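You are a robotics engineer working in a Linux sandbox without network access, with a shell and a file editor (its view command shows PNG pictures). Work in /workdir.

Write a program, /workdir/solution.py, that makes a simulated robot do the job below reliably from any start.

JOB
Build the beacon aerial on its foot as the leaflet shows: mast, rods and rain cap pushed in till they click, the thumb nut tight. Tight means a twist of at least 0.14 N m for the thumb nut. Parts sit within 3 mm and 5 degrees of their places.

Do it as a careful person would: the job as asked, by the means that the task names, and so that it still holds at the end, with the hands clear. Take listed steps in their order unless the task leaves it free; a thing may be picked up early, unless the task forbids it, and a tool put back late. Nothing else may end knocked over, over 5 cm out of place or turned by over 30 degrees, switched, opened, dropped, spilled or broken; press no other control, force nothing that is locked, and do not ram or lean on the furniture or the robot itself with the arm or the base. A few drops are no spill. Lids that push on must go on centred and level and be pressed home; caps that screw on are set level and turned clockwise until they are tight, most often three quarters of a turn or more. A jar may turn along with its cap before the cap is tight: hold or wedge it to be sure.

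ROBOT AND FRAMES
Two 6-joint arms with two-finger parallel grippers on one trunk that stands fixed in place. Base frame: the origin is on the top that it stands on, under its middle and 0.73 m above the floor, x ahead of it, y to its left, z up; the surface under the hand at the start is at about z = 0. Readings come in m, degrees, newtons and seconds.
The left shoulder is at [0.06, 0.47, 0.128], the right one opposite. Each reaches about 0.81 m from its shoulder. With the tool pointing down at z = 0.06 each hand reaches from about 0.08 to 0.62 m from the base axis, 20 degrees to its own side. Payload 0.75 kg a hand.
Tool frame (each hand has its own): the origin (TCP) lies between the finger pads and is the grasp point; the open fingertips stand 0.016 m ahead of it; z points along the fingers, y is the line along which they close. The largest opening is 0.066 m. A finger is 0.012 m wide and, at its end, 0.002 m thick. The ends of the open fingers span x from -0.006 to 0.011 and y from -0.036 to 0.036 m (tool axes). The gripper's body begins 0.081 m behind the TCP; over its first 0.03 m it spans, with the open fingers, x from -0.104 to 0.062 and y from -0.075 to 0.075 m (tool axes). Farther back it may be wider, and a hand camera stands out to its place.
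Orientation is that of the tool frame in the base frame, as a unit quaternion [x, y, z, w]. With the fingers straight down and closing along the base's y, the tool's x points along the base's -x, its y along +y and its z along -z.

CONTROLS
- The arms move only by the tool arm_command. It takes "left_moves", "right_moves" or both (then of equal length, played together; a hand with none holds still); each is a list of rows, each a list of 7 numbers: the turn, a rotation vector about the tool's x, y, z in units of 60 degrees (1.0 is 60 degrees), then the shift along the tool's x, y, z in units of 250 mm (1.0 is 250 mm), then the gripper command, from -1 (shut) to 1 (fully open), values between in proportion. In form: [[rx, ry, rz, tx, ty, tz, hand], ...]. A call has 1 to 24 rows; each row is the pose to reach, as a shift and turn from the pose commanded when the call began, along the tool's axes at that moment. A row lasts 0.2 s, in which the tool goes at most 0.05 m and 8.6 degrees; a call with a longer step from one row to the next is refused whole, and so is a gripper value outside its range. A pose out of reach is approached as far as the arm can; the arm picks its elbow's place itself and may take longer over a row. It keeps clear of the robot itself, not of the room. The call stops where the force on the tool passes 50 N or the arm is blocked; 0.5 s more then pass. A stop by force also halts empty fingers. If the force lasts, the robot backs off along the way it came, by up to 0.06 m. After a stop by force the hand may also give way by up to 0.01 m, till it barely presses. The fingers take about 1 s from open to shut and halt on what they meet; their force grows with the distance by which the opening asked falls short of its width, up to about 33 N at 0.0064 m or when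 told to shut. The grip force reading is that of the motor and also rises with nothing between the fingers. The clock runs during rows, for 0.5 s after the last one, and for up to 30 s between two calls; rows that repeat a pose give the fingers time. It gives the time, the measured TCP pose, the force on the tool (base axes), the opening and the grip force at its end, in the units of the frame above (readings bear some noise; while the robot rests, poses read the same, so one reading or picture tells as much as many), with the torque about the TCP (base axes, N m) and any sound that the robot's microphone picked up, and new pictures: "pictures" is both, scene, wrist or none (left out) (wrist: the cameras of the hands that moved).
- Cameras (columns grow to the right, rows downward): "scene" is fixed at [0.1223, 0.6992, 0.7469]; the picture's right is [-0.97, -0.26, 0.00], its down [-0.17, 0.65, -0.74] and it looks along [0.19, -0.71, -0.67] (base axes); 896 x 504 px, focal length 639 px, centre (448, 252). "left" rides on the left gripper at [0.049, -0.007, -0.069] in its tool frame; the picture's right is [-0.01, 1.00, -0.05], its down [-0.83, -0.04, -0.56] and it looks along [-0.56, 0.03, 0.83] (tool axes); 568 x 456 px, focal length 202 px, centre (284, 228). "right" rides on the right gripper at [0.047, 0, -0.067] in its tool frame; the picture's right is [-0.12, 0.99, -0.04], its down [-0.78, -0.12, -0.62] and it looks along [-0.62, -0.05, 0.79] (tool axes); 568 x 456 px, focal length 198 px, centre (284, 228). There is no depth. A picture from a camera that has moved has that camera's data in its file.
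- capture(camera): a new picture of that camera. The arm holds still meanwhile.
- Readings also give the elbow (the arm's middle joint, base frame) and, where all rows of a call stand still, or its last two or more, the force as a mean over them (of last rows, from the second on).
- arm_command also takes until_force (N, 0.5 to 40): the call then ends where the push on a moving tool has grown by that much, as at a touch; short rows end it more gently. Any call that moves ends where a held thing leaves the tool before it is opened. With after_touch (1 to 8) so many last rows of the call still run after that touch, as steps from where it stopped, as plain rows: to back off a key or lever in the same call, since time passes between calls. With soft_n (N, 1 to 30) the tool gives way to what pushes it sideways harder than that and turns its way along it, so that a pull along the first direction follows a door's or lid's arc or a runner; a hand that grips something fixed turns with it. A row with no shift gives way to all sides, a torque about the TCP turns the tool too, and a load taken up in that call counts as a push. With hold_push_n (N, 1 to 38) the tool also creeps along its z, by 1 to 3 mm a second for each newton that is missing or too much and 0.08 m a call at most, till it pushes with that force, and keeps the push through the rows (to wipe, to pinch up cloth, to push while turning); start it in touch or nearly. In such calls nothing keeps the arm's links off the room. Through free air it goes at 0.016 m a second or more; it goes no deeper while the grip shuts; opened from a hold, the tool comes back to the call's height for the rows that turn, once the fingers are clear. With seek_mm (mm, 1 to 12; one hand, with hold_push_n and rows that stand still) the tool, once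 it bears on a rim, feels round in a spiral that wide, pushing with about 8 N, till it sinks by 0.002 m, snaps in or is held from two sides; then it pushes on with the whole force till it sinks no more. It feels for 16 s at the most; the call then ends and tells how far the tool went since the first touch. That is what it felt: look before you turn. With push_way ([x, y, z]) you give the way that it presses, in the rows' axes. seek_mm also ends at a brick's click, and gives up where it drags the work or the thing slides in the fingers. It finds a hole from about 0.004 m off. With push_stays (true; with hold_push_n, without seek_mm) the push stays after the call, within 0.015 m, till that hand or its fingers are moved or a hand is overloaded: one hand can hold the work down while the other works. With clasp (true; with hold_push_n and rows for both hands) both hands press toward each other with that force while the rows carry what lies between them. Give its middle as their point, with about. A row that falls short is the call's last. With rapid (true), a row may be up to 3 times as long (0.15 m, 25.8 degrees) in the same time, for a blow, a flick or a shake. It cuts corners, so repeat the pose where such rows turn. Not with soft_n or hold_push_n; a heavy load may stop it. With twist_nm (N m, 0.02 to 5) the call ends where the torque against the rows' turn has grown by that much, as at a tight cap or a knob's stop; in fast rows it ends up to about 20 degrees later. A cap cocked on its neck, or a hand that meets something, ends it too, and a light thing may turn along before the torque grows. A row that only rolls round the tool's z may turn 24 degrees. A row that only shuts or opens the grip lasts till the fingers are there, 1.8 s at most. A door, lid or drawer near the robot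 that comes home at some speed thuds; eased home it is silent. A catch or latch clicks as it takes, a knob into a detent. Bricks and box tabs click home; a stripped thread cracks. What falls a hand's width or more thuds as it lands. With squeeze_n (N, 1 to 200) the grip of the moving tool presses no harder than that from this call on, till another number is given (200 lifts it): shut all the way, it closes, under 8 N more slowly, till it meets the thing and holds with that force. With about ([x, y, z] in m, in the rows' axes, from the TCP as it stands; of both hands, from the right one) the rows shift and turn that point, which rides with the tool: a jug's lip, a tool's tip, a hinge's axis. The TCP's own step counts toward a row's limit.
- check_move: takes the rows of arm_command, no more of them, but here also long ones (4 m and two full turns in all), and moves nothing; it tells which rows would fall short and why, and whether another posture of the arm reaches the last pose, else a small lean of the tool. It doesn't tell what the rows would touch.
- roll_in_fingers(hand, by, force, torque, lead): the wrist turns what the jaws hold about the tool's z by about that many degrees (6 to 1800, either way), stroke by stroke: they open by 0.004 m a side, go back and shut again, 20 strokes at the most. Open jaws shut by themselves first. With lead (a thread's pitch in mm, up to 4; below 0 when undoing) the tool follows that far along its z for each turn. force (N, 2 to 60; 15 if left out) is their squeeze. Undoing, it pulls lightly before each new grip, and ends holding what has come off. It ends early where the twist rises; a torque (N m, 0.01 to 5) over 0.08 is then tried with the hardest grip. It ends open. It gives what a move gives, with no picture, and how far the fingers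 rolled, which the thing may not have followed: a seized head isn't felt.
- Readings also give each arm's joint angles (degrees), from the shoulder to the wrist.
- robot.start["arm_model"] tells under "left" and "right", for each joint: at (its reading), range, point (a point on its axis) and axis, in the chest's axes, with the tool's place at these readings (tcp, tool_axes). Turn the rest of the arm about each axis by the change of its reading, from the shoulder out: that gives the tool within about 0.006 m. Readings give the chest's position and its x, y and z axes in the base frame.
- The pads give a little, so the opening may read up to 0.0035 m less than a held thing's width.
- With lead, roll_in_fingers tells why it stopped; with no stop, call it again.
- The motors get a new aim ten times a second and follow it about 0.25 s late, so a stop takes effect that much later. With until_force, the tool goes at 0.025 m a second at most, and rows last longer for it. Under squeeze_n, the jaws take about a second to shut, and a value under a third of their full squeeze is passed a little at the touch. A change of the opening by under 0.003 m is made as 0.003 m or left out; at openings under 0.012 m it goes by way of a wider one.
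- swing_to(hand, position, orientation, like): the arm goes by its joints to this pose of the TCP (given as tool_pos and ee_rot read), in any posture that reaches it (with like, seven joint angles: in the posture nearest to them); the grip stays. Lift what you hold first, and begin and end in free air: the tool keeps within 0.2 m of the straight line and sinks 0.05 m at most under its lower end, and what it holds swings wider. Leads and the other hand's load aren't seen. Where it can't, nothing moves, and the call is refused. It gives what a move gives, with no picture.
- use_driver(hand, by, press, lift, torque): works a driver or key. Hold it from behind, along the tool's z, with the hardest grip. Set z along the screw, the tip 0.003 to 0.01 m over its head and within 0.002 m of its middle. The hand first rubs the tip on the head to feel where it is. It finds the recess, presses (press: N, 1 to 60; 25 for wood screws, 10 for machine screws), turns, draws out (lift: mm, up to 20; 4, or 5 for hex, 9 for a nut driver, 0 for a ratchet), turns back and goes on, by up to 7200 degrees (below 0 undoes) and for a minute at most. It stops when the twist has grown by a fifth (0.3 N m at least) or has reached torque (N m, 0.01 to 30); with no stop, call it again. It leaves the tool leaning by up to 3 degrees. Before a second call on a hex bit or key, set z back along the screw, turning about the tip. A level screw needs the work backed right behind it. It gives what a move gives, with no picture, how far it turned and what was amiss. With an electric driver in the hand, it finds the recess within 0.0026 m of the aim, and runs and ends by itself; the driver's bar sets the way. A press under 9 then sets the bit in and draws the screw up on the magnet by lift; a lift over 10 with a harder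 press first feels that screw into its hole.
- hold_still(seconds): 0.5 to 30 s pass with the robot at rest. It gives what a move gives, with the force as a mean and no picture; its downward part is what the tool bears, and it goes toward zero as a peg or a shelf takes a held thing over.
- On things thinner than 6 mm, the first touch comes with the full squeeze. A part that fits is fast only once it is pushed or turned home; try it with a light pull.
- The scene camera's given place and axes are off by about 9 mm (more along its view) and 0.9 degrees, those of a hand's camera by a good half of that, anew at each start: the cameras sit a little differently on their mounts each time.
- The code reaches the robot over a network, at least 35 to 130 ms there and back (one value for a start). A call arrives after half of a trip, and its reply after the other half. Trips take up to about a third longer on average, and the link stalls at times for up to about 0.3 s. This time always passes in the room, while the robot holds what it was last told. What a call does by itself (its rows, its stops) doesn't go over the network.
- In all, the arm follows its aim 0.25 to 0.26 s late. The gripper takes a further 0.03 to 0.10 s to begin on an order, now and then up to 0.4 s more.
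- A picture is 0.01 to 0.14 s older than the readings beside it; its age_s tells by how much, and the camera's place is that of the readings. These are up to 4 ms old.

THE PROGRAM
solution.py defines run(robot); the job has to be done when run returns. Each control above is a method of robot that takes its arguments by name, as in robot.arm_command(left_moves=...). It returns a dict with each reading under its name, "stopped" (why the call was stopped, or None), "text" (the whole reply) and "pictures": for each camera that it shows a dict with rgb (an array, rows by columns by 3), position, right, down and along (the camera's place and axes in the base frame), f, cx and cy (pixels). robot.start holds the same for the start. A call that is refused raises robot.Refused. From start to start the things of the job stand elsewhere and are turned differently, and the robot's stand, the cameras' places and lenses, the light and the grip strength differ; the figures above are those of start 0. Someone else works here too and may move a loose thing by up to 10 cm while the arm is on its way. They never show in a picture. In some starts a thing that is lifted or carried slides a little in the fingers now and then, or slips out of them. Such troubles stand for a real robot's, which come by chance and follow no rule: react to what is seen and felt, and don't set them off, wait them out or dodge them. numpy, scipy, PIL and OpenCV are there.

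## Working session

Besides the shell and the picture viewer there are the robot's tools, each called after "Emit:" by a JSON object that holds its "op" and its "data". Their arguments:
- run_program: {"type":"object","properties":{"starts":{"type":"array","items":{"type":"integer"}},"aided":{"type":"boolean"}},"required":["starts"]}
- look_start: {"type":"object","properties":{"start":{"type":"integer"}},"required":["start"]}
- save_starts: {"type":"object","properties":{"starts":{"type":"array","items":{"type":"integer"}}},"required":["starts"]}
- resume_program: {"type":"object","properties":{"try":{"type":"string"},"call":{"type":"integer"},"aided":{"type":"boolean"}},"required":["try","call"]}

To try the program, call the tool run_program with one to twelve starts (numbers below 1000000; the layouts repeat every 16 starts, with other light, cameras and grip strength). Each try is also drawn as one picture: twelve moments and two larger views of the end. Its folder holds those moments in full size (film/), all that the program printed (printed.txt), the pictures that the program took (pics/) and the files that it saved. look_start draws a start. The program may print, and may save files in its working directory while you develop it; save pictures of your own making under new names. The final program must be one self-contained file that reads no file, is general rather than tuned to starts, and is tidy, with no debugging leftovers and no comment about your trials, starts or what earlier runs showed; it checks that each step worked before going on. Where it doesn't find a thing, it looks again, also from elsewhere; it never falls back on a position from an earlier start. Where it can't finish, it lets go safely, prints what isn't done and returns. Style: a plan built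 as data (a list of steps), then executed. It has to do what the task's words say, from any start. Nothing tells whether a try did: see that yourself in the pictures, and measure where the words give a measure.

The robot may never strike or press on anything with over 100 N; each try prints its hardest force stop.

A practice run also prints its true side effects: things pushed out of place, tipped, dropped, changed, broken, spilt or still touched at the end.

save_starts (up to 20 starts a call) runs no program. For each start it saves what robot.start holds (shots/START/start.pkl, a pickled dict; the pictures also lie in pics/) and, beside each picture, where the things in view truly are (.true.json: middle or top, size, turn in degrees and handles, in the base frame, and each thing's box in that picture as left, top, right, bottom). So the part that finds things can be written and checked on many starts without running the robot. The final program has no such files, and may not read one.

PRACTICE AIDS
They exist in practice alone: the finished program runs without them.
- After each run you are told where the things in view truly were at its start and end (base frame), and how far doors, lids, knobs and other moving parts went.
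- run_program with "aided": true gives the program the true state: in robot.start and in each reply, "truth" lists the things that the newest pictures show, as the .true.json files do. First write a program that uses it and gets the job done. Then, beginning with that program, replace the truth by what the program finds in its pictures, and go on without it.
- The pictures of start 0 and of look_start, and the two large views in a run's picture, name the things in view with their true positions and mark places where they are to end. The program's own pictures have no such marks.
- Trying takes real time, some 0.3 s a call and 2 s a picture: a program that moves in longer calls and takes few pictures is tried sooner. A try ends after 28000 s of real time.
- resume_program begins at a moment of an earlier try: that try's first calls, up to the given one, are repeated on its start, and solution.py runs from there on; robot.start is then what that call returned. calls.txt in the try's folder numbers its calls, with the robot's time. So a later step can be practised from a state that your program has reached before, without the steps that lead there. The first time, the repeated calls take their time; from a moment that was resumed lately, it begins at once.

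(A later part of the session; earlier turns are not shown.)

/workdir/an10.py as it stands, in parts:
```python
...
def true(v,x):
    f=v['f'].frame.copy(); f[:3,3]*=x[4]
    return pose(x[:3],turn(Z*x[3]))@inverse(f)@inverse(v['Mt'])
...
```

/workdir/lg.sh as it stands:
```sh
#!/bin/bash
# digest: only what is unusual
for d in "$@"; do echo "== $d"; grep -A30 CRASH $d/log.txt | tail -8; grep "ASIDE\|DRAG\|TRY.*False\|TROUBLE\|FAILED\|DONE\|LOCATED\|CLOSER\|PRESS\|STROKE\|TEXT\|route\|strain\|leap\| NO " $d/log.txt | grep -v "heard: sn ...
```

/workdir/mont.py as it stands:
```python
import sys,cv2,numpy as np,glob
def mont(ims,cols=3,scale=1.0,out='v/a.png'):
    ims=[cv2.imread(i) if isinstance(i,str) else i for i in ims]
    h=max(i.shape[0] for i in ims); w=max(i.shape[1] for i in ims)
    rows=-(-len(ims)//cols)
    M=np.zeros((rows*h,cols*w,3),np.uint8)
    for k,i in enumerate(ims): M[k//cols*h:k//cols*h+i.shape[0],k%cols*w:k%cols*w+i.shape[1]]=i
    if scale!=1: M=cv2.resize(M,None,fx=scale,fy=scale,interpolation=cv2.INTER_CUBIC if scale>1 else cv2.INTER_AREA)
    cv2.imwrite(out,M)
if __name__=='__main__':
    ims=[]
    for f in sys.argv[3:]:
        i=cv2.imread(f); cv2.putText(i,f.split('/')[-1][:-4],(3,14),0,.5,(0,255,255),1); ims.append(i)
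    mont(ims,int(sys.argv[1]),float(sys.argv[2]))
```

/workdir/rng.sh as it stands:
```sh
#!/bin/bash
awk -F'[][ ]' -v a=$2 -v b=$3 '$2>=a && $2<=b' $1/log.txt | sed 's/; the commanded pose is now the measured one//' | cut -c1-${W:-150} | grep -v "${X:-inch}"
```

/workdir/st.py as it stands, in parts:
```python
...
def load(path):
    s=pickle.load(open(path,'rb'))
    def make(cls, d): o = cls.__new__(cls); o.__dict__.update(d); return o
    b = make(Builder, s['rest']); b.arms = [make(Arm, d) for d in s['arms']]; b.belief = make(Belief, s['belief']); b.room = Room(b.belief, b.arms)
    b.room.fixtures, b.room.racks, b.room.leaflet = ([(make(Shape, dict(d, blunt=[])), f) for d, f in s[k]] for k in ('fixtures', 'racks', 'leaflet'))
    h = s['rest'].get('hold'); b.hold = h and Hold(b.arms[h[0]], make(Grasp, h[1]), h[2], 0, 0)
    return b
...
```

```bash
cd /workdir && N=200 ./lg.sh runs/042_* | grep -v "strain\|leap\|made slip\|STROKE\|no room" | cut -c1-120
```

```text
== runs/042_start259
[32 80s] LOCATED dipole rod 4 90.5 [ 141.3 -308.3    7. ] 1.12 1
[32 80s] ASIDE ['thumb nut']
[216 351s] TRY reflector rod 3 (0, 0) gap 10.3 False
[289 456s] DRAGTEST slip mast 7 29 [307.7 -14.  174.3]
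[322 518s] TROUBLE the mast is nowhere to be seen
[326 536s]   track mast NO 0.20/34 [-2.8 10.1  0. ] [ 3.2 -3.6 -4.2] s 0.931
[360 611s] LOCATED mast 90 [ 293.7 -153.5   23. ] 0.67 4
[455 754s] TEXT ['heard: thud']
[455 754s] DRAGTEST slip feed hub 2 10 [407.9 -22.9 183.6]
[486 809s] LOCATED feed hub 90 [409.6 -37.4  25.3] 0.73 3
[589 960s]   track mast NO 0.57/12 [-0.3 -0.  -0.6] [ 0.1 -1.5 -0. ] s 0.933
[603 983s] TEXT ['heard: thud']
[603 983s] DRAGTEST slip thumb nut 6 20 [147.8 177.5 268.2]
[612 1002s] LOCATED thumb nut 0 [117.  223.9 -12.4] 1.27 1
[786 1342s] TEXT ['heard: thud']
[786 1342s] DRAGTEST slip dipole rod 1 6 14 [220.5   8.3 260.5]
[794 1360s] LOCATED dipole rod 1 90.5 [136.1 -48.4   4.6] 0.34 1
[857 1458s] TRY dipole rod 2 (0, 0) gap 10.7 False
[871 1474s] TRY dipole rod 2 (0, 0) gap 10.7 False
[887 1492s] TRY dipole rod 2 (0, 0) gap 10.9 False
[923 1557s] TEXT ['heard: thud']
[923 1557s] DRAGTEST slip dipole rod 3 5 13 [ 274.2 -158.4  203. ]
[933 1573s] LOCATED dipole rod 3 90.5 [ 230.2 -195.8   10.4] 0.49 1
[964 1618s] TRY dipole rod 3 (0, 0) gap 9.9 False
[979 1635s] TRY dipole rod 3 (0, 0) gap 10.4 False
[992 1649s] TRY dipole rod 3 (0, 0) gap 10.4 False
[1032 1703s] TEXT ['heard: thud']
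[1032 1703s] DRAGTEST slip dipole rod 4 9 41 [ 233.8 -188.7  162.4]
[1042 1720s] LOCATED dipole rod 4 90.5 [ 210.1 -184.5    4. ] 0.79 1
[1074 1768s] TRY dipole rod 4 (0, 0) gap 10.2 False
[1088 1783s] TRY dipole rod 4 (0, 0) gap 10.8 False
[1100 1796s] TRY dipole rod 4 (0, 0) gap 10.7 False
[1115 1812s] TRY dipole rod 4 (1.5, 0) gap 10.9 False
[1128 1825s] TRY dipole rod 4 (-1.5, 0) gap 10.8 False
[1140 1838s] TRY dipole rod 4 (0, 1.5) gap 10.2 False
[1152 1851s] TRY dipole rod 4 (0, -1.5) gap 10.5 False
[1189 1905s] TEXT ['heard: thud']
[1189 1905s] DRAGTEST slip rain cap 6 20 [280.9 120.8 257.3]
[1216 1955s] LOCATED rain cap 180 [350.9 148.6  31.5] 0.49 3
[1323 2136s] ALL DONE
== runs/042_start70
[26 47s] ASIDE ['rain cap']
[260 423s] TEXT ['heard: thud']
[260 423s] DRAGTEST slip mast 3 26 [ 314.7 -187.5  179.3]
[271 446s] LOCATED mast 90 [ 309.6 -224.4   27.8] 0.81 1
[431 672s] TEXT ['heard: thud']
[431 672s] DRAGTEST slip thumb nut 7 36 [190.3 -47.7 254.1]
[442 694s] LOCATED thumb nut 0 [257.1  72.8 -10.5] 1.15 1
[442 694s] route right 11 spare -16
[456 718s] route right 25 spare -11
[590 1005s] TROUBLE the fingers missed the thumb nut
[623 1060s] TROUBLE the fingers missed the thumb nut
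[652 1112s] TROUBLE the fingers missed the thumb nut
[767 1306s] TEXT ['heard: thud']
[767 1306s] DRAGTEST slip dipole rod 2 5 22 [ 147.7 -240.6  264.4]
[773 1315s] LOCATED dipole rod 2 90.5 [  90.6 -287.9   21.3] 0.34 1
[800 1354s] TRY dipole rod 2 (0, 0) gap 10.4 False
[814 1371s] TRY dipole rod 2 (0, 0) gap 11.3 False
[829 1388s] TRY dipole rod 2 (0, 0) gap 10.7 False
[880 1459s] TRY dipole rod 3 (0, 0) gap 11.0 False
[893 1474s] TRY dipole rod 3 (0, 0) gap 11.2 False
[925 1519s] TEXT ['heard: thud']
[925 1519s] DRAGTEST slip dipole rod 4 4 35 [ 213.9 -221.7  148.6]
[935 1537s] LOCATED dipole rod 4 90.5 [ 177.2 -368.3   17.6] 0.32 1
[951 1566s]   track dipole rod 4 NO 0.35/43 [-0.8 -1.1 -0.6] [-0.9 -4.  -0. ] s 0.962
[951 1566s] TROUBLE the dipole rod 4 is not in the fingers as it was taken
[971 1625s]   track dipole rod 4 NO 0.36/54 [0.6 2.2 0.2] [-0.1  0.2 -0. ] s 0.962
[1010 1699s] LOCATED dipole rod 4 90.5 [184.1 -20.1  10.4] 2.34 3
[1010 1699s] DRAG dipole rod 4 right [ -4.5 -29.7  -0. ] [-19.   -2.5  51.6]
[1035 1780s] route right 18 spare -10
[1036 1785s] TEXT ['heard: pop']
[1095 1882s] TEXT ['heard: thud']
[1095 1882s] DRAGTEST slip rain cap 7 15 [148.8  71.5 251.4]
[1121 1931s] LOCATED rain cap 0 [137.3 227.6   3. ] 1.28 3
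[1158 1988s] ALL DONE
== runs/042_start71
[33 82s] LOCATED reflector rod 4 90.5 [167.7 229.3  23.8] 1.25 1
[33 82s] ASIDE ['feed hub', 'rain cap']
[204 368s] TEXT ['stopped in row 5 (right hand): the arm was blocked']
[283 489s] TRY reflector rod 3 (0, 0) gap 10.2 False
[320 538s] DRAGTEST slip reflector rod 4 2 36 [197.5 235.9 110.9]
[329 554s] LOCATED reflector rod 4 90.5 [156.5 158.9   7.8] 0.41 1
[383 644s] TEXT ['heard: thud']
[383 644s] DRAGTEST slip mast 7 18 [ 408.2 -130.9  226.2]
[393 662s] LOCATED mast 90 [ 390.  -187.    12.1] 0.67 1
[487 810s] TEXT ['heard: thud']
[487 810s] DRAGTEST slip feed hub 6 19 [ 470.6 -324.5  259.4]
[517 867s] LOCATED feed hub 180 [ 499.9 -343.9   31.6] 0.52 3
[886 1526s] TRY dipole rod 1 (0, 0) gap 9.1 False
[924 1581s] TEXT ['heard: thud']
[924 1581s] DRAGTEST slip dipole rod 2 6 20 [ 270.5 -250.7  275. ]
[954 1637s] LOCATED dipole rod 2 90.5 [ 214.  -301.3   17.9] 1.51 3
[988 1692s] TRY dipole rod 2 (0, 0) gap 10.7 False
[1002 1710s] TRY dipole rod 2 (0, 0) gap 10.6 False
[1035 1757s] TEXT ['heard: thud']
[1035 1757s] DRAGTEST slip dipole rod 3 6 24 [ 372.9 -139.6  182.9]
[1045 1774s] LOCATED dipole rod 3 90.5 [ 320.6 -205.1    8.2] 1.15 1
[1093 1848s] TEXT ['heard: thud']
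[1093 1848s] DRAGTEST slip dipole rod 4 6 31 [ 336.3 -235.3  160.9]
[1104 1869s] LOCATED dipole rod 4 90.5 [ 328.2 -265.9    8.1] 0.96 1
[1177 1973s] TRY rain cap (0, 0) gap 4.9 False
[1192 1990s] TRY rain cap (0, 0) gap 4.7 False
[1206 2006s] TRY rain cap (0, 0) gap 4.7 False
[1232 2036s] ALL DONE
== runs/042_start72
[32 82s] LOCATED dipole rod 2 90.5 [ 164.7 -441.8   19.2] 1.54 1
[38 95s] LOCATED dipole rod 3 90.5 [ 162.8 -480.9   19.6] 1.48 1
[44 109s] LOCATED dipole rod 4 90.5 [ 161.8 -519.2   18.8] 1.22 1
[50 134s] LOCATED thumb nut 0 [  43.  -157.9   -8. ] 1.85 1
[50 134s] ASIDE ['mast']
[147 288s] TEXT ['heard: thud']
[147 288s] DRAGTEST slip reflector rod 1 6 11 [ 296.5 -133.9  138.8]
[157 304s] LOCATED reflector rod 1 90.5 [272.1 -54.6   7.4] 0.61 1
[268 459s] TEXT ['stopped in row 5 (left hand): the arm was blocked']
[270 462s] TEXT ['stopped in row 5 (left hand): the arm was blocked']
[271 464s] TEXT ['stopped in row 8 (left hand): the arm was blocked']
[272 466s] TEXT ['stopped in row 8 (left hand): the arm was blocked']
[273 468s] TEXT ['stopped in row 8 (left hand): the arm was blocked']
[274 470s] TEXT ['stopped in row 8 (left hand): the arm was blocked']
[275 472s] TEXT ['stopped in row 8 (left hand): the arm was blocked']
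[276 474s] TEXT ['stopped in row 8 (left hand): the arm was blocked']
[277 475s] TRY reflector rod 3 (0, 0) gap -6.7 False
[280 481s] PRESS reflector rod 3 right
[405 666s] TEXT ['heard: thud']
[405 666s] DRAGTEST slip feed hub 4 12 [181.7  48.9 253.1]
[434 720s] LOCATED feed hub 90 [199.4  90.5  26.6] 0.88 3
[539 887s] TEXT ['heard: thud']
[539 887s] DRAGTEST slip thumb nut 2 12 [  42.8 -164.8  210.5]
[549 904s] LOCATED thumb nut 0 [  19.1 -258.9  -11.1] 0.62 1
[718 1224s] TEXT ['heard: thud']
[718 1224s] DRAGTEST slip dipole rod 1 7 17 [ 274.  -282.7  296.3]
[724 1234s] LOCATED dipole rod 1 90.5 [ 211.4 -349.     9.3] 0.41 1
[846 1393s] TRY dipole rod 3 (0, 0) gap -7.7 False
[849 1397s] PRESS dipole rod 3 right
[927 1505s] TEXT ['heard: thud']
[927 1505s] DRAGTEST slip rain cap 2 21 [407.7 -22.3 202.6]
[957 1559s] LOCATED rain cap 180 [330.5 -77.5  32.8] 0.56 3
[1062 1760s] ALL DONE
== runs/042_start73
[32 69s] LOCATED mast 0 [ 480.  -317.9   12.6] 1.10 1
[32 69s] ASIDE ['thumb nut', 'rain cap']
[222 382s] TEXT ['heard: thud']
[222 382s] DRAGTEST slip reflector rod 2 2 9 [264.1 -54.  142.9]
[233 406s] LOCATED reflector rod 2 90.5 [247.1   9.6   7.6] 0.36 1
[302 510s] TEXT ['stopped in row 5 (left hand): the arm was blocked']
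[303 512s] TEXT ['stopped in row 8 (left hand): the arm was blocked']
[304 515s] TEXT ['stopped in row 8 (left hand): the arm was blocked']
[305 517s] TEXT ['stopped in row 8 (left hand): the arm was blocked']
[362 608s] TEXT ['heard: thud']
[362 608s] DRAGTEST slip mast 4 13 [ 436.9 -214.1  221.5]
[372 627s] LOCATED mast 0 [ 448.6 -259.     2. ] 0.91 1
[399 668s] TRY mast (0, 0) gap 22.7 False
[444 725s] TEXT ['heard: thud']
[444 725s] DRAGTEST slip feed hub 2 10 [219.4 -94.9 224. ]
[454 745s] LOCATED feed hub 180 [248.8 -63.7  27.6] 0.86 1
[735 1246s] TEXT ['heard: thud']
[735 1246s] DRAGTEST slip dipole rod 1 3 17 [ 213.7 -307.2  230. ]
[745 1263s] LOCATED dipole rod 1 90.5 [ 251.  -113.1   17.4] 0.58 1
[761 1304s] TEXT ["right hand out of reach, approached as far as the arm can: row 1 (row 1: the arm would meet the robot
[761 1304s] TROUBLE the right arm stopped: it could not reach
[769 1380s] FAILED 8
== runs/042_start74
[26 44s] ASIDE ['dipole rod 1', 'dipole rod 2']
[172 271s] TEXT ['heard: thud']
[172 271s] DRAGTEST slip reflector rod 2 7 39 [330.9  15.5 133.1]
[189 306s] LOCATED reflector rod 2 90.5 [297.1  39.4  19.6] 0.60 2
[287 454s] TEXT ['heard: thud']
[287 454s] DRAGTEST slip reflector rod 4 5 30 [372.3  75.9 130.1]
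[296 468s] LOCATED reflector rod 4 90.5 [299.5 124.8   6.8] 0.53 1
[369 587s] DRAGTEST slip mast 9 23 [ 317.1 -129.1  189.3]
[406 658s] TROUBLE the mast is nowhere to be seen
[410 678s]   track mast NO 0.30/53 [ 3.7 -1.4 -2.6] [  8.9 -12.3  -3.1] s 0.971
[447 750s] TROUBLE the mast is nowhere to be seen
[451 771s]   track mast NO 0.21/37 [-3.9 -0.5 -2.8] [ 9.9 -7.5 -4.2] s 0.971
[488 843s] TROUBLE the mast is nowhere to be seen
[492 864s]   track mast NO 0.23/41 [-0.  -2.5 -4.2] [ 9.1 -7.  -2.3] s 0.971
[525 928s] TROUBLE the mast is nowhere to be seen
[529 949s]   track mast NO 0.31/42 [-0.1 -4.1 -1.9] [  6.6 -11.7   3. ] s 0.971
[562 1012s] TROUBLE the mast is nowhere to be seen
[562 1012s] FAILED 5
```

```bash
cd /workdir && ./rng.sh runs/042_start70 935 1045 | grep -v "inch\|push gap" | cut -c1-140; grep -l "heard: pop" runs/*/log.txt; rm -f v/a.png; ls runs/042_start70/o0{9[4-7],}*.jpg 2>/dev/null | sort -u | tail -12 | tr '\n' ' '; ls runs/042_start70/o10[0-4]*.jpg | tr '\n' ' '
```

```text
[935 1537s] LOCATED dipole rod 4 90.5 [ 177.2 -368.3   17.6] 0.32 1
[935 1537s] PLAN dipole rod 4 right -0.7 None
[937 1544s]   track dipole rod 4 ok 0.45/44 [ 0.2 -0.6 -3.3] [-0.8  0.8  0. ] s 0.963
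[939 1547s]   track dipole rod 4 ok 0.41/53 [ 1.2  1.  -0.6] [ 0.7 -2.  -0. ] s 0.963
[941 1549s]   track dipole rod 4 ok 0.40/64 [ 0.7 -0.  -0.3] [-0.  -1.8  0. ] s 0.962
[943 1552s] grip dipole rod 4 9.9 of 12.3
[945 1555s]   track dipole rod 4 ok 0.41/59 [-1.6 -0.7 -1.3] [-0.6 -2.4  0. ] s 0.962
[947 1561s]   track dipole rod 4 ok 0.45/65 [-0.8  0.1  1.6] [ 0.1 -0.5 -0. ] s 0.963
[947 1561s]   track feed hub ok 0.78/145 [ 0.4  0.4 -0. ] [-0.   0.4 -0.1] s 0.962
[949 1564s]   track dipole rod 4 ok 0.44/56 [0.2 0.1 0.1] [-0.  -1.4 -0. ] s 0.962
[949 1564s]   track feed hub ok 0.83/134 [ 0.3 -0.1  0.1] [ 0.2 -0.1  0.1] s 0.962
[951 1566s]   track dipole rod 4 NO 0.35/43 [-0.8 -1.1 -0.6] [-0.9 -4.  -0. ] s 0.962
[951 1566s] TROUBLE the dipole rod 4 is not in the fingers as it was taken
[951 1566s] CHECKPOINT 1151
[956 1604s]   track dipole rod 4 ok 0.44/62 [ 1.1 -0.8  0.3] [-0.5  0.1  0. ] s 0.962
[965 1616s] PLAN dipole rod 4 right -0.9 None
[967 1620s]   track dipole rod 4 ok 0.46/45 [0.5 0.6 3.7] [ 0.2 -0.3  0. ] s 0.962
[969 1622s]   track dipole rod 4 ok 0.41/52 [-0.3  1.   1.6] [ 1.4 -0.7 -0. ] s 0.962
[971 1625s]   track dipole rod 4 NO 0.36/54 [0.6 2.2 0.2] [-0.1  0.2 -0. ] s 0.962
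[1010 1699s] LOCATED dipole rod 4 90.5 [184.1 -20.1  10.4] 2.34 3
[1010 1699s] DRAG dipole rod 4 right [ -4.5 -29.7  -0. ] [-19.   -2.5  51.6]
[1013 1720s]   track dipole rod 4 ok 0.65/51 [-0.1  0.3  1.5] [-0.1  1.1 -0. ] s 0.962
[1015 1723s]   track dipole rod 4 ok 0.72/67 [ 0.9  0.5 -0.3] [ 0.   0.4 -0. ] s 0.962
[1017 1725s]   track dipole rod 4 ok 0.74/75 [ 0.6  0.5 -0.2] [ 0.1  0.1 -0. ] s 0.962
[1019 1728s] grip dipole rod 4 6.4 of 7.7
[1024 1735s] PLAN dipole rod 4 right -3.2 [114.9 -74.2   6.5]
[1026 1768s]   track dipole rod 4 ok 0.65/48 [ 1.3 10.9 -0.4] [1.9 1.2 0. ] s 0.962
[1028 1770s]   track dipole rod 4 ok 0.76/65 [ 1.6  0.5 -0.3] [ 0.3 -0.6 -0. ] s 0.962
[1030 1772s]   track dipole rod 4 ok 0.71/73 [ 0.2 -0.1  0.4] [0.1 0.2 0. ] s 0.963
[1033 1777s] grip dipole rod 4 11.0 of 12.3
[1035 1780s]   leap dipole rod 4 1
[1035 1780s]   track dipole rod 4 ok 0.82/58 [-5.8  0.8  0.3] [-0.4 15.3 -0. ] s 0.963
[1035 1780s] route right 18 spare -10
[1036 1785s] TEXT ['heard: pop']
[1037 1786s]   leap dipole rod 4 1
[1037 1786s]   track dipole rod 4 ok 0.85/105 [-11.8  -0.1   3.8] [-0.3 23.8 -0. ] s 0.963
[1045 1798s] PLAN dipole rod 4 right -0.9 None
[1045 1798s] route right 34 spare -3
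runs/042_start70/log.txt
runs/042_start70/o0923.jpg runs/042_start70/o0937.jpg runs/042_start70/o0939.jpg runs/042_start70/o0941.jpg runs/042_start70/o0945.jpg runs/042_start70/o0947.jpg runs/042_start70/o0949.jpg runs/042_start70/o0951.jpg runs/042_start70/o0956.jpg runs/042_start70/o0967.jpg runs/042_start70/o0969.jpg runs/042_start70/o0971.jpg runs/042_start70/o1013.jpg runs/042_start70/o1015.jpg runs/042_start70/o1017.jpg runs/042_start70/o1026.jpg runs/042_start70/o1028.jpg runs/042_start70/o1030.jpg runs/042_start70/o1035.jpg runs/042_start70/o1037.jpg runs/042_start70/o1048.jpg 
```

View /workdir/runs/042_start71/film.png

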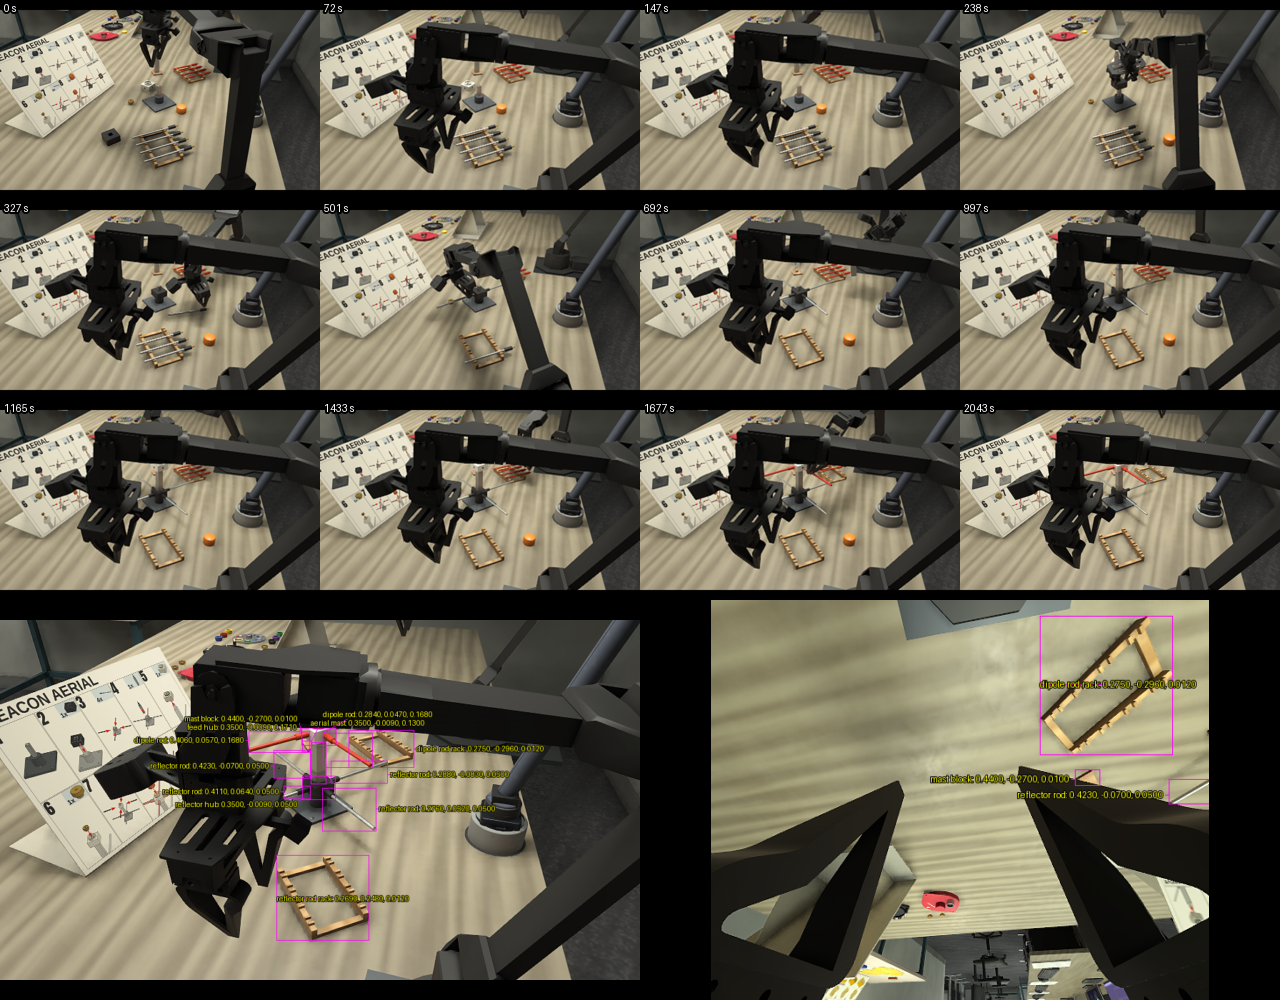

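```bash
cd /workdir && rm -f v/a.png; R=runs/042_start70; python3 mont.py 3 0.45 $R/o0937.jpg $R/o0945.jpg $R/o0969.jpg $R/o1030.jpg $R/o1035.jpg $R/o1037.jpg; ./rng.sh $R 442 720 | grep -v "inch\|push gap\|wring" | cut -c1-130 | grep "stroke\|STROKE\|TROUBLE\|RESULT\|TRY"
```

```text
[484 753s] TRY thumb nut (0, 0) gap -2.2 False
[487 757s] RESULT thumb nut [-0.1 -0.3  0.9] [ 0.5 -0.1 -0. ]
[487 757s] STROKE right -256 16 -0.8329162389025124
[502 788s] stroke roll 137 w 23.7 [-2.3 -3.6  7.1] 0 [(100.0, 0.183)]
[512 816s] stroke roll 134 w 23.5 [3.3 5.1 0.2] 0 [(-172.0, 0.183)]
[521 841s] stroke roll 134 w 23.2 [3.  7.  2.2] 0 [(-87.0, 0.182)]
[530 866s] stroke roll 134 w 23.2 [-2.  -3.   5.4] 0 [(1.0, 0.181)]
[539 891s] stroke roll 134 w 23.2 [2.1 5.5 2.6] 0 [(90.0, 0.181)]
[547 914s] stroke roll 134 w 23.2 [ 0.1  0.8 10.2] 0 [(180.0, 0.18)]
[557 940s] stroke roll 134 w 23.2 [ 2.1  2.5 10.4] 0 [(-91.0, 0.179)]
[568 968s] stroke roll 134 w 23.2 [2.4 2.  8.9] 0 [(0.0, 0.178)]
[590 1005s] RESULT thumb nut [ 3.5 -1.7  3.7] [0.9 1.7 0. ]
[590 1005s] TROUBLE the fingers missed the thumb nut
[592 1008s] STROKE right -256 16 -0.8081219807784532
[623 1060s] RESULT thumb nut [ 2.  -0.3 -0.1] [0.  0.2 0. ]
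[623 1060s] TROUBLE the fingers missed the thumb nut
[625 1063s] STROKE right -256 16 -0.7981603558470991
[652 1112s] RESULT thumb nut [ 4.4 -2.1  5. ] [ 0.3  0.6 -0. ]
[652 1112s] TROUBLE the fingers missed the thumb nut
[654 1115s] STROKE right -256 16 -0.8189794902778338
[680 1161s] stroke roll 64 w 13.3 [-0.1 -0.9 -1.7] 0.25023723724161456 [(92.0, 0.178)]
[684 1166s] RESULT thumb nut [-0.3  1.5 -1.5] [0.7 0.8 0. ]
```

View /workdir/v/a.png

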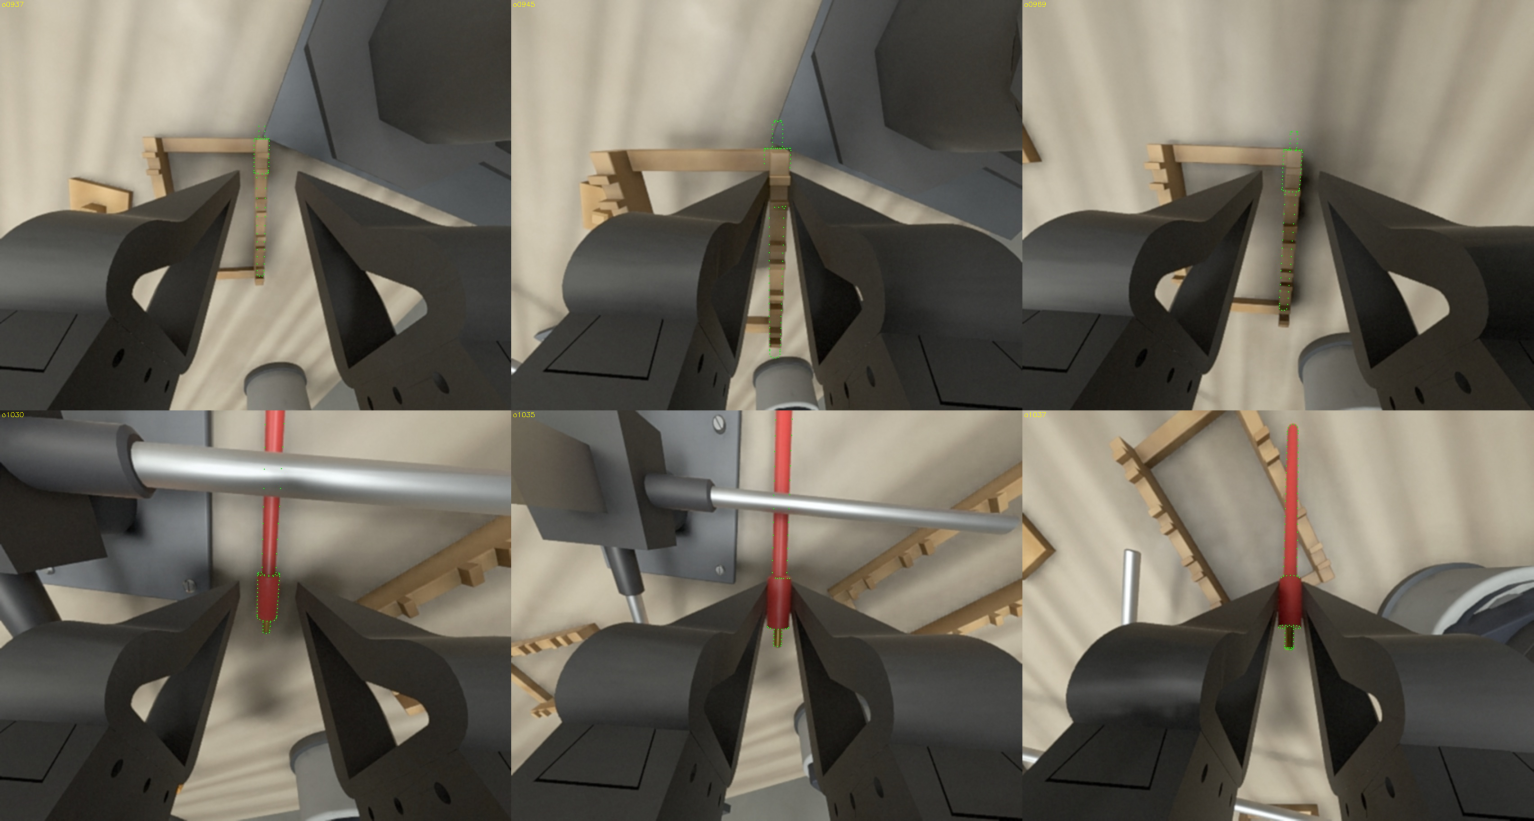

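```bash
cd /workdir && R=runs/042_start70; ./rng.sh $R 380 600 | grep "track\|RESULT\|TRY\|leap\|strain" | cut -c1-110 | tail -52
```

```text
[383 610s]   track feed hub ok 0.86/232 [ 0. -0.  0.] [-0. -0. -0.] s 0.960
[383 610s]   track mast ok 0.83/75 [-0.1 -0.1 -0.3] [-0.   0.2  0. ] s 0.960
[415 643s] TRY feed hub (0, 0) gap -0.1 False
[418 647s]   track feed hub ok 0.83/192 [ 0.   0.3 -0.1] [ 0.1  0.1 -0.1] s 0.960
[418 647s]   track mast ok 0.86/36 [-0.6  0.3 -0. ] [ 0.  -0.   0.1] s 0.960
[418 647s] RESULT feed hub [ 0.1  0.  -0.2] [0.1 0.  0.2]
[421 656s]   track thumb nut ok 0.82/42 [-0.6  0.2 -8.7] [-0.1 -1.3 -0. ] s 0.960
[423 659s]   leap thumb nut 1
[423 659s]   track thumb nut ok 0.84/54 [-1.8  0.  -6.9] [-0.3 -0.1 -0. ] s 0.960
[425 661s]   track thumb nut ok 0.67/54 [-0.1  0.   0.4] [-0.2 -0.2 -0. ] s 0.960
[429 668s]   track thumb nut ok 0.85/45 [-2.3  0.   3.1] [-0.4  3.5 -0. ] s 0.960
[444 703s]   leap thumb nut 1
[444 703s]   track thumb nut ok 0.88/45 [ 2.2  1.4 -7.5] [-1.7  1.  -0. ] s 0.960
[446 705s]   track thumb nut ok 0.73/48 [ 0.7  0.2 -4.2] [-0.3  0.1 -0. ] s 0.960
[448 708s]   track thumb nut ok 0.75/59 [ 0.   0.5 -1.8] [ 0.6 -0.3 -0. ] s 0.960
[456 718s]   track thumb nut ok 0.72/39 [-0.8  0.3 -0.6] [-0.4 -0.1  0. ] s 0.960
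[459 727s]   track thumb nut ok 0.70/37 [-0.  -0.1 -0.5] [-0.4  0.3  0. ] s 0.960
[459 727s]   track feed hub ok 0.88/140 [1.3 0.8 0.6] [-0.1  0.6 -0. ] s 0.960
[462 730s]   track thumb nut ok 0.75/40 [ 0.   0.  -0.1] [ 0. -0. -0.] s 0.960
[462 730s]   track feed hub ok 0.87/137 [-0.2 -0.   1.1] [-0.1  0.5 -0.1] s 0.960
[464 732s]   track thumb nut ok 0.77/41 [ 0.   0.1 -0.1] [0.1 0.1 0. ] s 0.960
[464 732s]   track feed hub ok 0.83/136 [-0.1  0.3  0.5] [-0.1  0.6 -0.1] s 0.960
[484 753s] TRY thumb nut (0, 0) gap -2.2 False
[487 757s]   track thumb nut ok 0.95/35 [-0.2 -1.  -4. ] [ 0.8  0.2 -0. ] s 0.960
[487 757s]   track feed hub ok 0.65/100 [ 0.1 -0.4  0.9] [-0.2 -0.1  0.2] s 0.960
[487 757s] RESULT thumb nut [-0.1 -0.3  0.9] [ 0.5 -0.1 -0. ]
[489 760s]   track feed hub ok 0.74/121 [0.2 0.4 1. ] [-0.   0.1 -0.3] s 0.960
[489 760s]   track thumb nut ok 0.97/33 [ 0.  -0.7 -4.4] [ 0.5 -0.2 -0. ] s 0.960
[491 762s]   track feed hub ok 0.85/167 [-0.4  0.1  0.4] [-0.2  0.2 -0.1] s 0.960
[491 762s]   track thumb nut ok 0.84/38 [ 0.2 -0.4 -1.5] [ 0.7 -0.9 -0. ] s 0.960
[493 765s]   track feed hub ok 0.80/172 [0.3 0.3 0.1] [-0.   0.  -0.1] s 0.960
[493 765s]   track thumb nut ok 0.63/34 [ 0.1 -0.  -0.4] [ 0.3 -0.2 -0. ] s 0.960
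[497 775s]   track feed hub ok 0.83/177 [ 1.3 -1.   0.2] [-0.3 -0.5 -0. ] s 0.961
[506 800s]   track feed hub ok 0.86/192 [ 0.3 -0.3  0.2] [-0.1 -0.2  2.7] s 0.961
[516 827s]   track feed hub ok 0.85/182 [ 0.  -0.3  0.3] [-0.1 -0.1  0.1] s 0.961
[525 852s]   track feed hub ok 0.87/185 [ 0.4 -0.1  0.2] [-0.3 -0.1  0.1] s 0.961
[534 877s]   track feed hub ok 0.89/203 [-0.2 -0.   0.3] [-0.   0.   0.4] s 0.961
[543 902s]   track feed hub ok 0.85/184 [ 0.1 -0.2 -0.1] [-0.3  0.  -0.1] s 0.961
[551 925s]   track feed hub ok 0.86/199 [ 0.2 -0.   0. ] [-0.1  0.1  0.1] s 0.961
[561 950s]   track feed hub ok 0.86/198 [ 0.1 -0.1 -0.2] [ 0.  -0.1 -0. ] s 0.961
[572 979s]   track feed hub ok 0.91/237 [ 0.1 -0.1  0.2] [-0.  -0.  -0.1] s 0.961
[579 989s]   track feed hub ok 0.88/188 [0.1 0.  0.3] [-0.  -0.   0.1] s 0.961
[583 995s]   track feed hub ok 0.88/186 [-0.1 -0.1 -0. ] [-0.3  0.1 -0. ] s 0.961
[590 1005s]   track thumb nut ok 0.69/43 [ 3.6 -1.9  1.6] [ 1.3  2.  -0. ] s 0.961
[590 1005s]   track feed hub ok 0.80/151 [-0.1 -0.1 -0. ] [-0.1 -0.4 -0.1] s 0.961
[590 1005s] RESULT thumb nut [ 3.5 -1.7  3.7] [0.9 1.7 0. ]
[595 1018s]   track feed hub ok 0.75/119 [0.2 0.5 0.6] [ 0.2  0.4 -0.1] s 0.961
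[595 1018s]   track thumb nut ok 0.72/33 [-2.2  3.3 -4.7] [-0.5 -0.1  0. ] s 0.961
[597 1020s]   track feed hub ok 0.82/162 [ 1.8 -3.   3. ] [-1.5  0.1 -0.4] s 0.961
[597 1020s]   track thumb nut ok 0.70/40 [-1.7  3.1 -2.6] [-1.7 -0.2  0.1] s 0.961
[600 1024s]   track feed hub ok 0.81/178 [ 0.  -0.1  0.1] [ 0.8 -0.1 -0.1] s 0.961
[600 1024s]   track thumb nut ok 0.71/40 [-0.5  2.2 -0.2] [-1.7  0.2 -0. ] s 0.961
```

```bash
cd /workdir && rm -f v/a.png; python3 - <<'E'
import cv2
from mont import mont
ims=[]
for n in (421,425,429,464,487,491,493,572,583,590,597,600):
    i=cv2.imread('runs/042_start70/o%04d.jpg'%n)[230:510,450:750].copy(); cv2.putText(i,str(n),(3,14),0,.5,(0,255,255),1); ims.append(i)
mont(ims,4,1.3)
E
```

```text
(no output)
```

View /workdir/v/a.png

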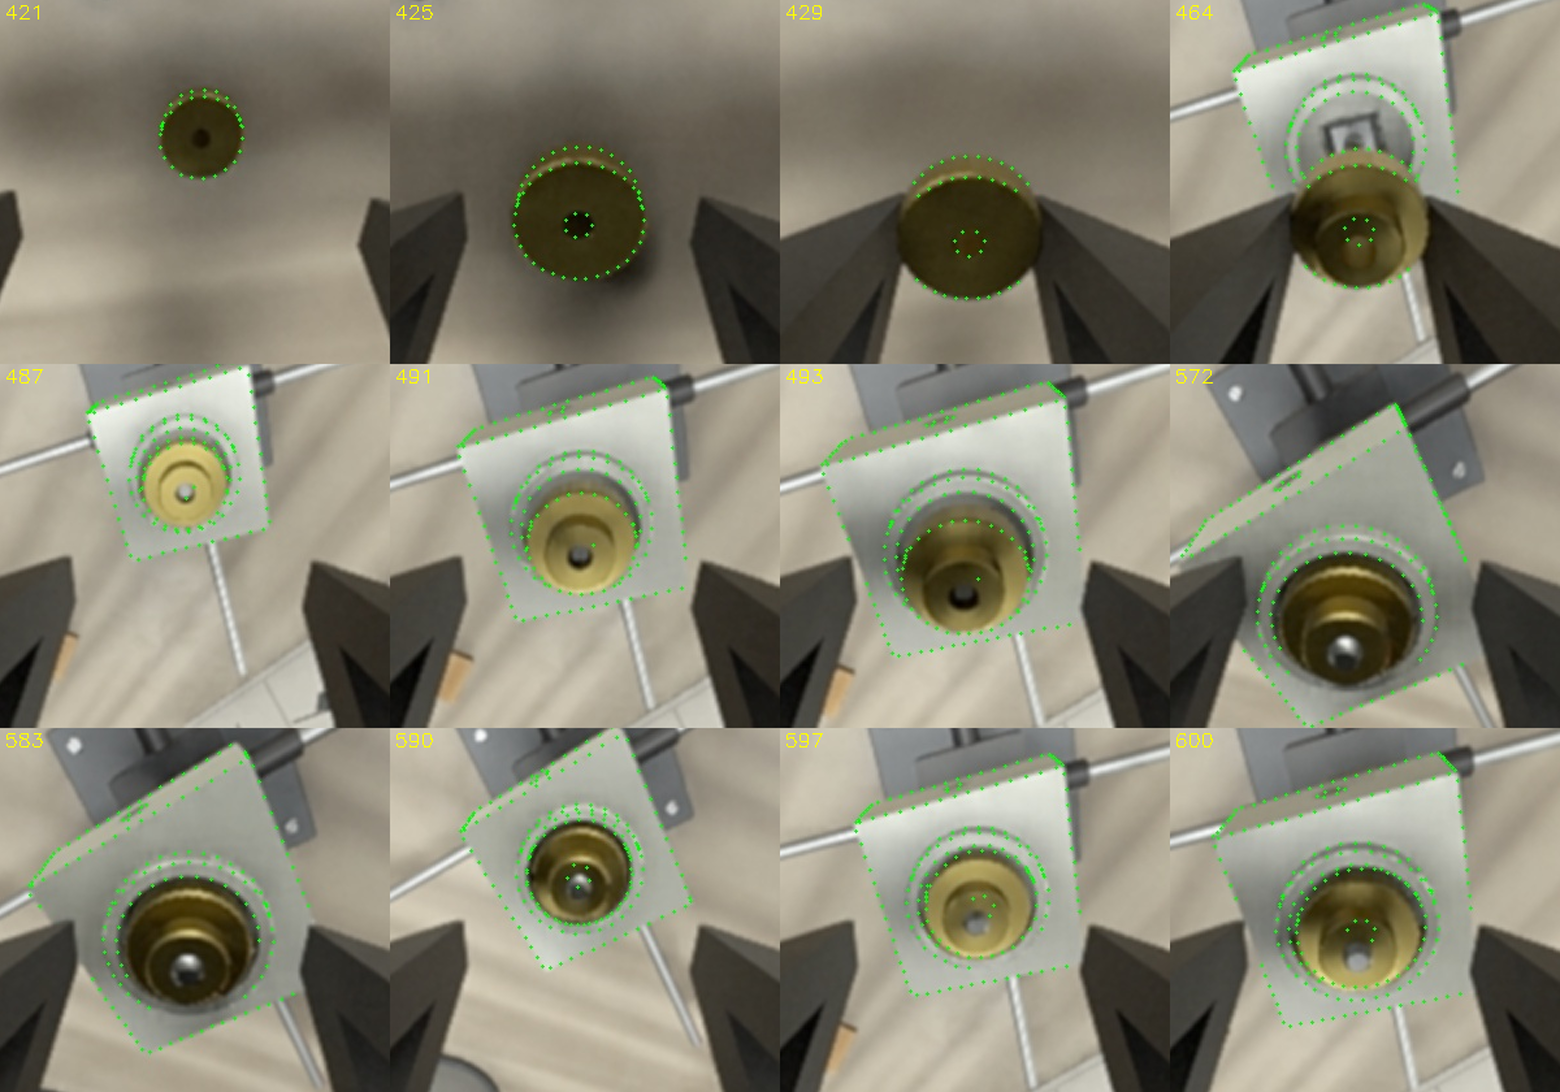

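```bash
cd /workdir && rm -f v/a.png; python3 - <<'E'
import cv2,glob,json,re,pickle,numpy as np
from mont import mont
for f in sorted(glob.glob('shots/1[01]?/pics/000_scene.true.json'))[:12]:
    T=json.load(open(f)); T=T['things'] if isinstance(T,dict) else T
    print([(t['name'][:6],t.get('size')) for t in T if t['name'] in('thumb nut','aerial mast','rain cap')])
ims=[]
for r in sorted(glob.glob('runs/03[57]_*')+glob.glob('runs/042_*')):
    L=[l for l in open(r+'/log.txt') if 'track thumb nut' in l or 'grip thumb' in l]
    if L: print(r[5:],[l.split('] [')[0].split()[-1] if 'track' in l else l.split('nut')[1].strip() for l in L[:5]],L[0].split()[-1])
    if '042' in r or '035_start48' in r:
        for l in [l for l in L if 'track' in l][1:8:4]:
            n=int(l[1:].split()[0]); i=cv2.imread(r+'/o%04d.jpg'%n)[230:510,450:750].copy(); cv2.putText(i,r[5:]+' %d'%n,(3,14),0,.5,(0,255,255),1); ims.append(i)
mont(ims,6,.85)
E
```

```text
[('aerial', [0.021, 0.021, 0.14]), ('thumb ', [0.025, 0.025, 0.015]), ('rain c', [0.041, 0.041, 0.03])]
[('aerial', [0.022, 0.022, 0.143]), ('thumb ', [0.026, 0.026, 0.016]), ('rain c', [0.042, 0.042, 0.031])]
[('aerial', [0.021, 0.021, 0.139]), ('thumb ', [0.025, 0.025, 0.015]), ('rain c', [0.04, 0.04, 0.03])]
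[('aerial', [0.021, 0.021, 0.136]), ('thumb ', [0.024, 0.024, 0.015]), ('rain c', [0.039, 0.039, 0.029])]
[('aerial', [0.021, 0.021, 0.139]), ('thumb ', [0.025, 0.025, 0.015]), ('rain c', [0.04, 0.04, 0.03])]
[('aerial', [0.021, 0.021, 0.137]), ('thumb ', [0.025, 0.025, 0.015]), ('rain c', [0.04, 0.04, 0.029])]
[('aerial', [0.021, 0.021, 0.141]), ('thumb ', [0.025, 0.025, 0.016]), ('rain c', [0.041, 0.041, 0.03])]
[('aerial', [0.021, 0.021, 0.138]), ('thumb ', [0.025, 0.025, 0.015]), ('rain c', [0.04, 0.04, 0.03])]
[('aerial', [0.022, 0.022, 0.145]), ('thumb ', [0.026, 0.026, 0.016]), ('rain c', [0.042, 0.042, 0.031])]
[('aerial', [0.021, 0.021, 0.139]), ('thumb ', [0.025, 0.025, 0.015]), ('rain c', [0.04, 0.04, 0.03])]
[('aerial', [0.021, 0.021, 0.14]), ('thumb ', [0.025, 0.025, 0.015]), ('rain c', [0.041, 0.041, 0.03])]
[('aerial', [0.021, 0.021, 0.136]), ('thumb ', [0.024, 0.024, 0.015]), ('rain c', [0.039, 0.039, 0.029])]
035_start19 ['-2.1', '-1.5', '-0.6', '22.7 of 24.2', '0.3'] 0.930
035_start20 ['-5.', '-2.1', '-1.4', '23.6 of 24.9', '0.3'] 0.957
035_start33 ['-4.7', '-0.8', '-0.7', '24.5 of 25.8', '1.4'] 0.992
035_start37 ['-5.', '-2.2', '-1.5', '24.5 of 25.6', '1.6'] 0.986
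035_start48 ['-3.6', '-2.', '-0.2', '24.1 of 25.4', '1.7'] 0.979
035_start92 ['-6.3', '-3.4', '-1.9', '24.6 of 25.8', '1.3'] 0.993
037_start26 ['-5.', '-2.', '-2.4', '24.3 of 25.3', '-1.1'] 0.972
037_start37 ['-5.', '-1.8', '-1.7', '24.5 of 25.6', '1.'] 0.986
037_start39 ['-2.6', '-1.', '-0.4', '23.1 of 24.4', '-1.3'] 0.938
037_start40 ['-5.9', '0.7', '-4.7', '23.7 of 24.9', '-0.5'] 0.957
037_start43 ['-4.9', '-1.9', '-0.9', '23.4 of 24.6', '0.9'] 0.945
037_start57 ['-3.1', '-1.7', '-1.1', '23.4 of 24.3', '0.9'] 0.933
042_start259 ['-4.6', '-2.1', '-1.1', '22.8 of 24.1', '1.'] 0.928
042_start70 ['-8.7', '-6.9', '0.4', '23.5 of 25.0', '3.1'] 0.960
042_start71 ['-4.9', '-2.2', '-1.1', '23.2 of 24.4', '0.3'] 0.937
042_start72 ['-5.', '-2.', '-0.1', '23.8 of 24.8', '0.8'] 0.953
042_start73 ['-5.5', '-2.3', '-1.6', '23.1 of 24.3', '1.2'] 0.936
```

View /workdir/v/a.png

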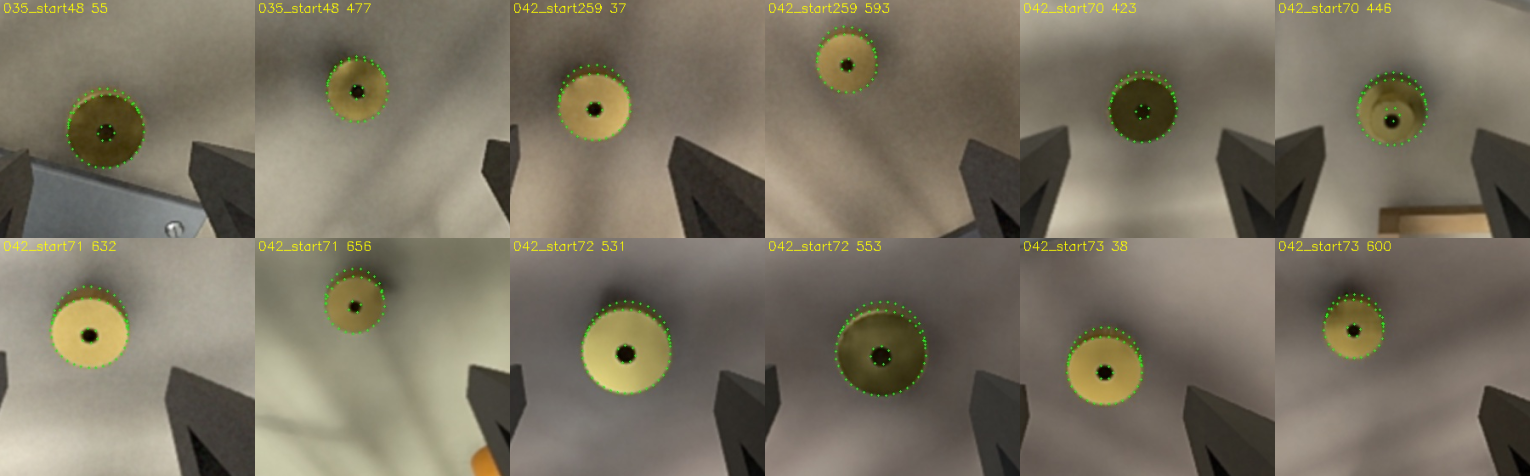

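```bash
cd /workdir && ls runs/*/drop_*nut*.pkl | wc -l; ls runs/*/drop_*.pkl | sed 's/\/drop.*//' | uniq -c | tr '\n' ' '; grep -l drop_views an*.py | tail -3; cat $(grep -l drop_views an*.py | sort -V | tail -1); ls runs/042_start70/pics | sed -n 200,212p | tr '\n' ' '; ls runs/042_start70/state*
```

```text
14
      5 runs/032_start100       5 runs/032_start101       6 runs/032_start102       6 runs/032_start103       6 runs/032_start105       6 runs/032_start112      13 runs/033_start100       8 runs/033_start102       8 runs/033_start103      13 runs/033_start112 an58.py
an59.py
an61.py
__name__='x'; exec(open('an57.py').read())
for f in sorted(glob.glob('runs/033_start*/drop_4*'+''.join(sys.argv[1:])+'.pkl')):
    d,nm=f.rsplit('/',1); i=nm[5:8]; n=nm[9:-4].replace('_',' ')
    b=load(f'{d}/state{i}.pkl'); vs=drop_views(b,f); t=truth_in(vs,n)
    if t: show(b,n,vs,t,d[-3:]+' '+i)
142_right.png 145_right.json 145_right.png 148_right.json 148_right.png 168_right.json 168_right.png 173_left.json 173_left.png 175_left.json 175_left.png 177_left.json 177_left.png runs/042_start70/state0.pkl
runs/042_start70/state1.pkl
runs/042_start70/state10.pkl
runs/042_start70/state100.pkl
runs/042_start70/state11.pkl
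runs/042_start70/state1125.pkl
runs/042_start70/state1151.pkl
runs/042_start70/state12.pkl
runs/042_start70/state1295.pkl
runs/042_start70/state13.pkl
runs/042_start70/state2.pkl
runs/042_start70/state3.pkl
runs/042_start70/state4.pkl
runs/042_start70/state460.pkl
runs/042_start70/state5.pkl
runs/042_start70/state6.pkl
runs/042_start70/state631.pkl
runs/042_start70/state7.pkl
runs/042_start70/state790.pkl
runs/042_start70/state8.pkl
runs/042_start70/state823.pkl
runs/042_start70/state852.pkl
runs/042_start70/state9.pkl
runs/042_start70/state967.pkl
runs/042_start70/state99.pkl
```

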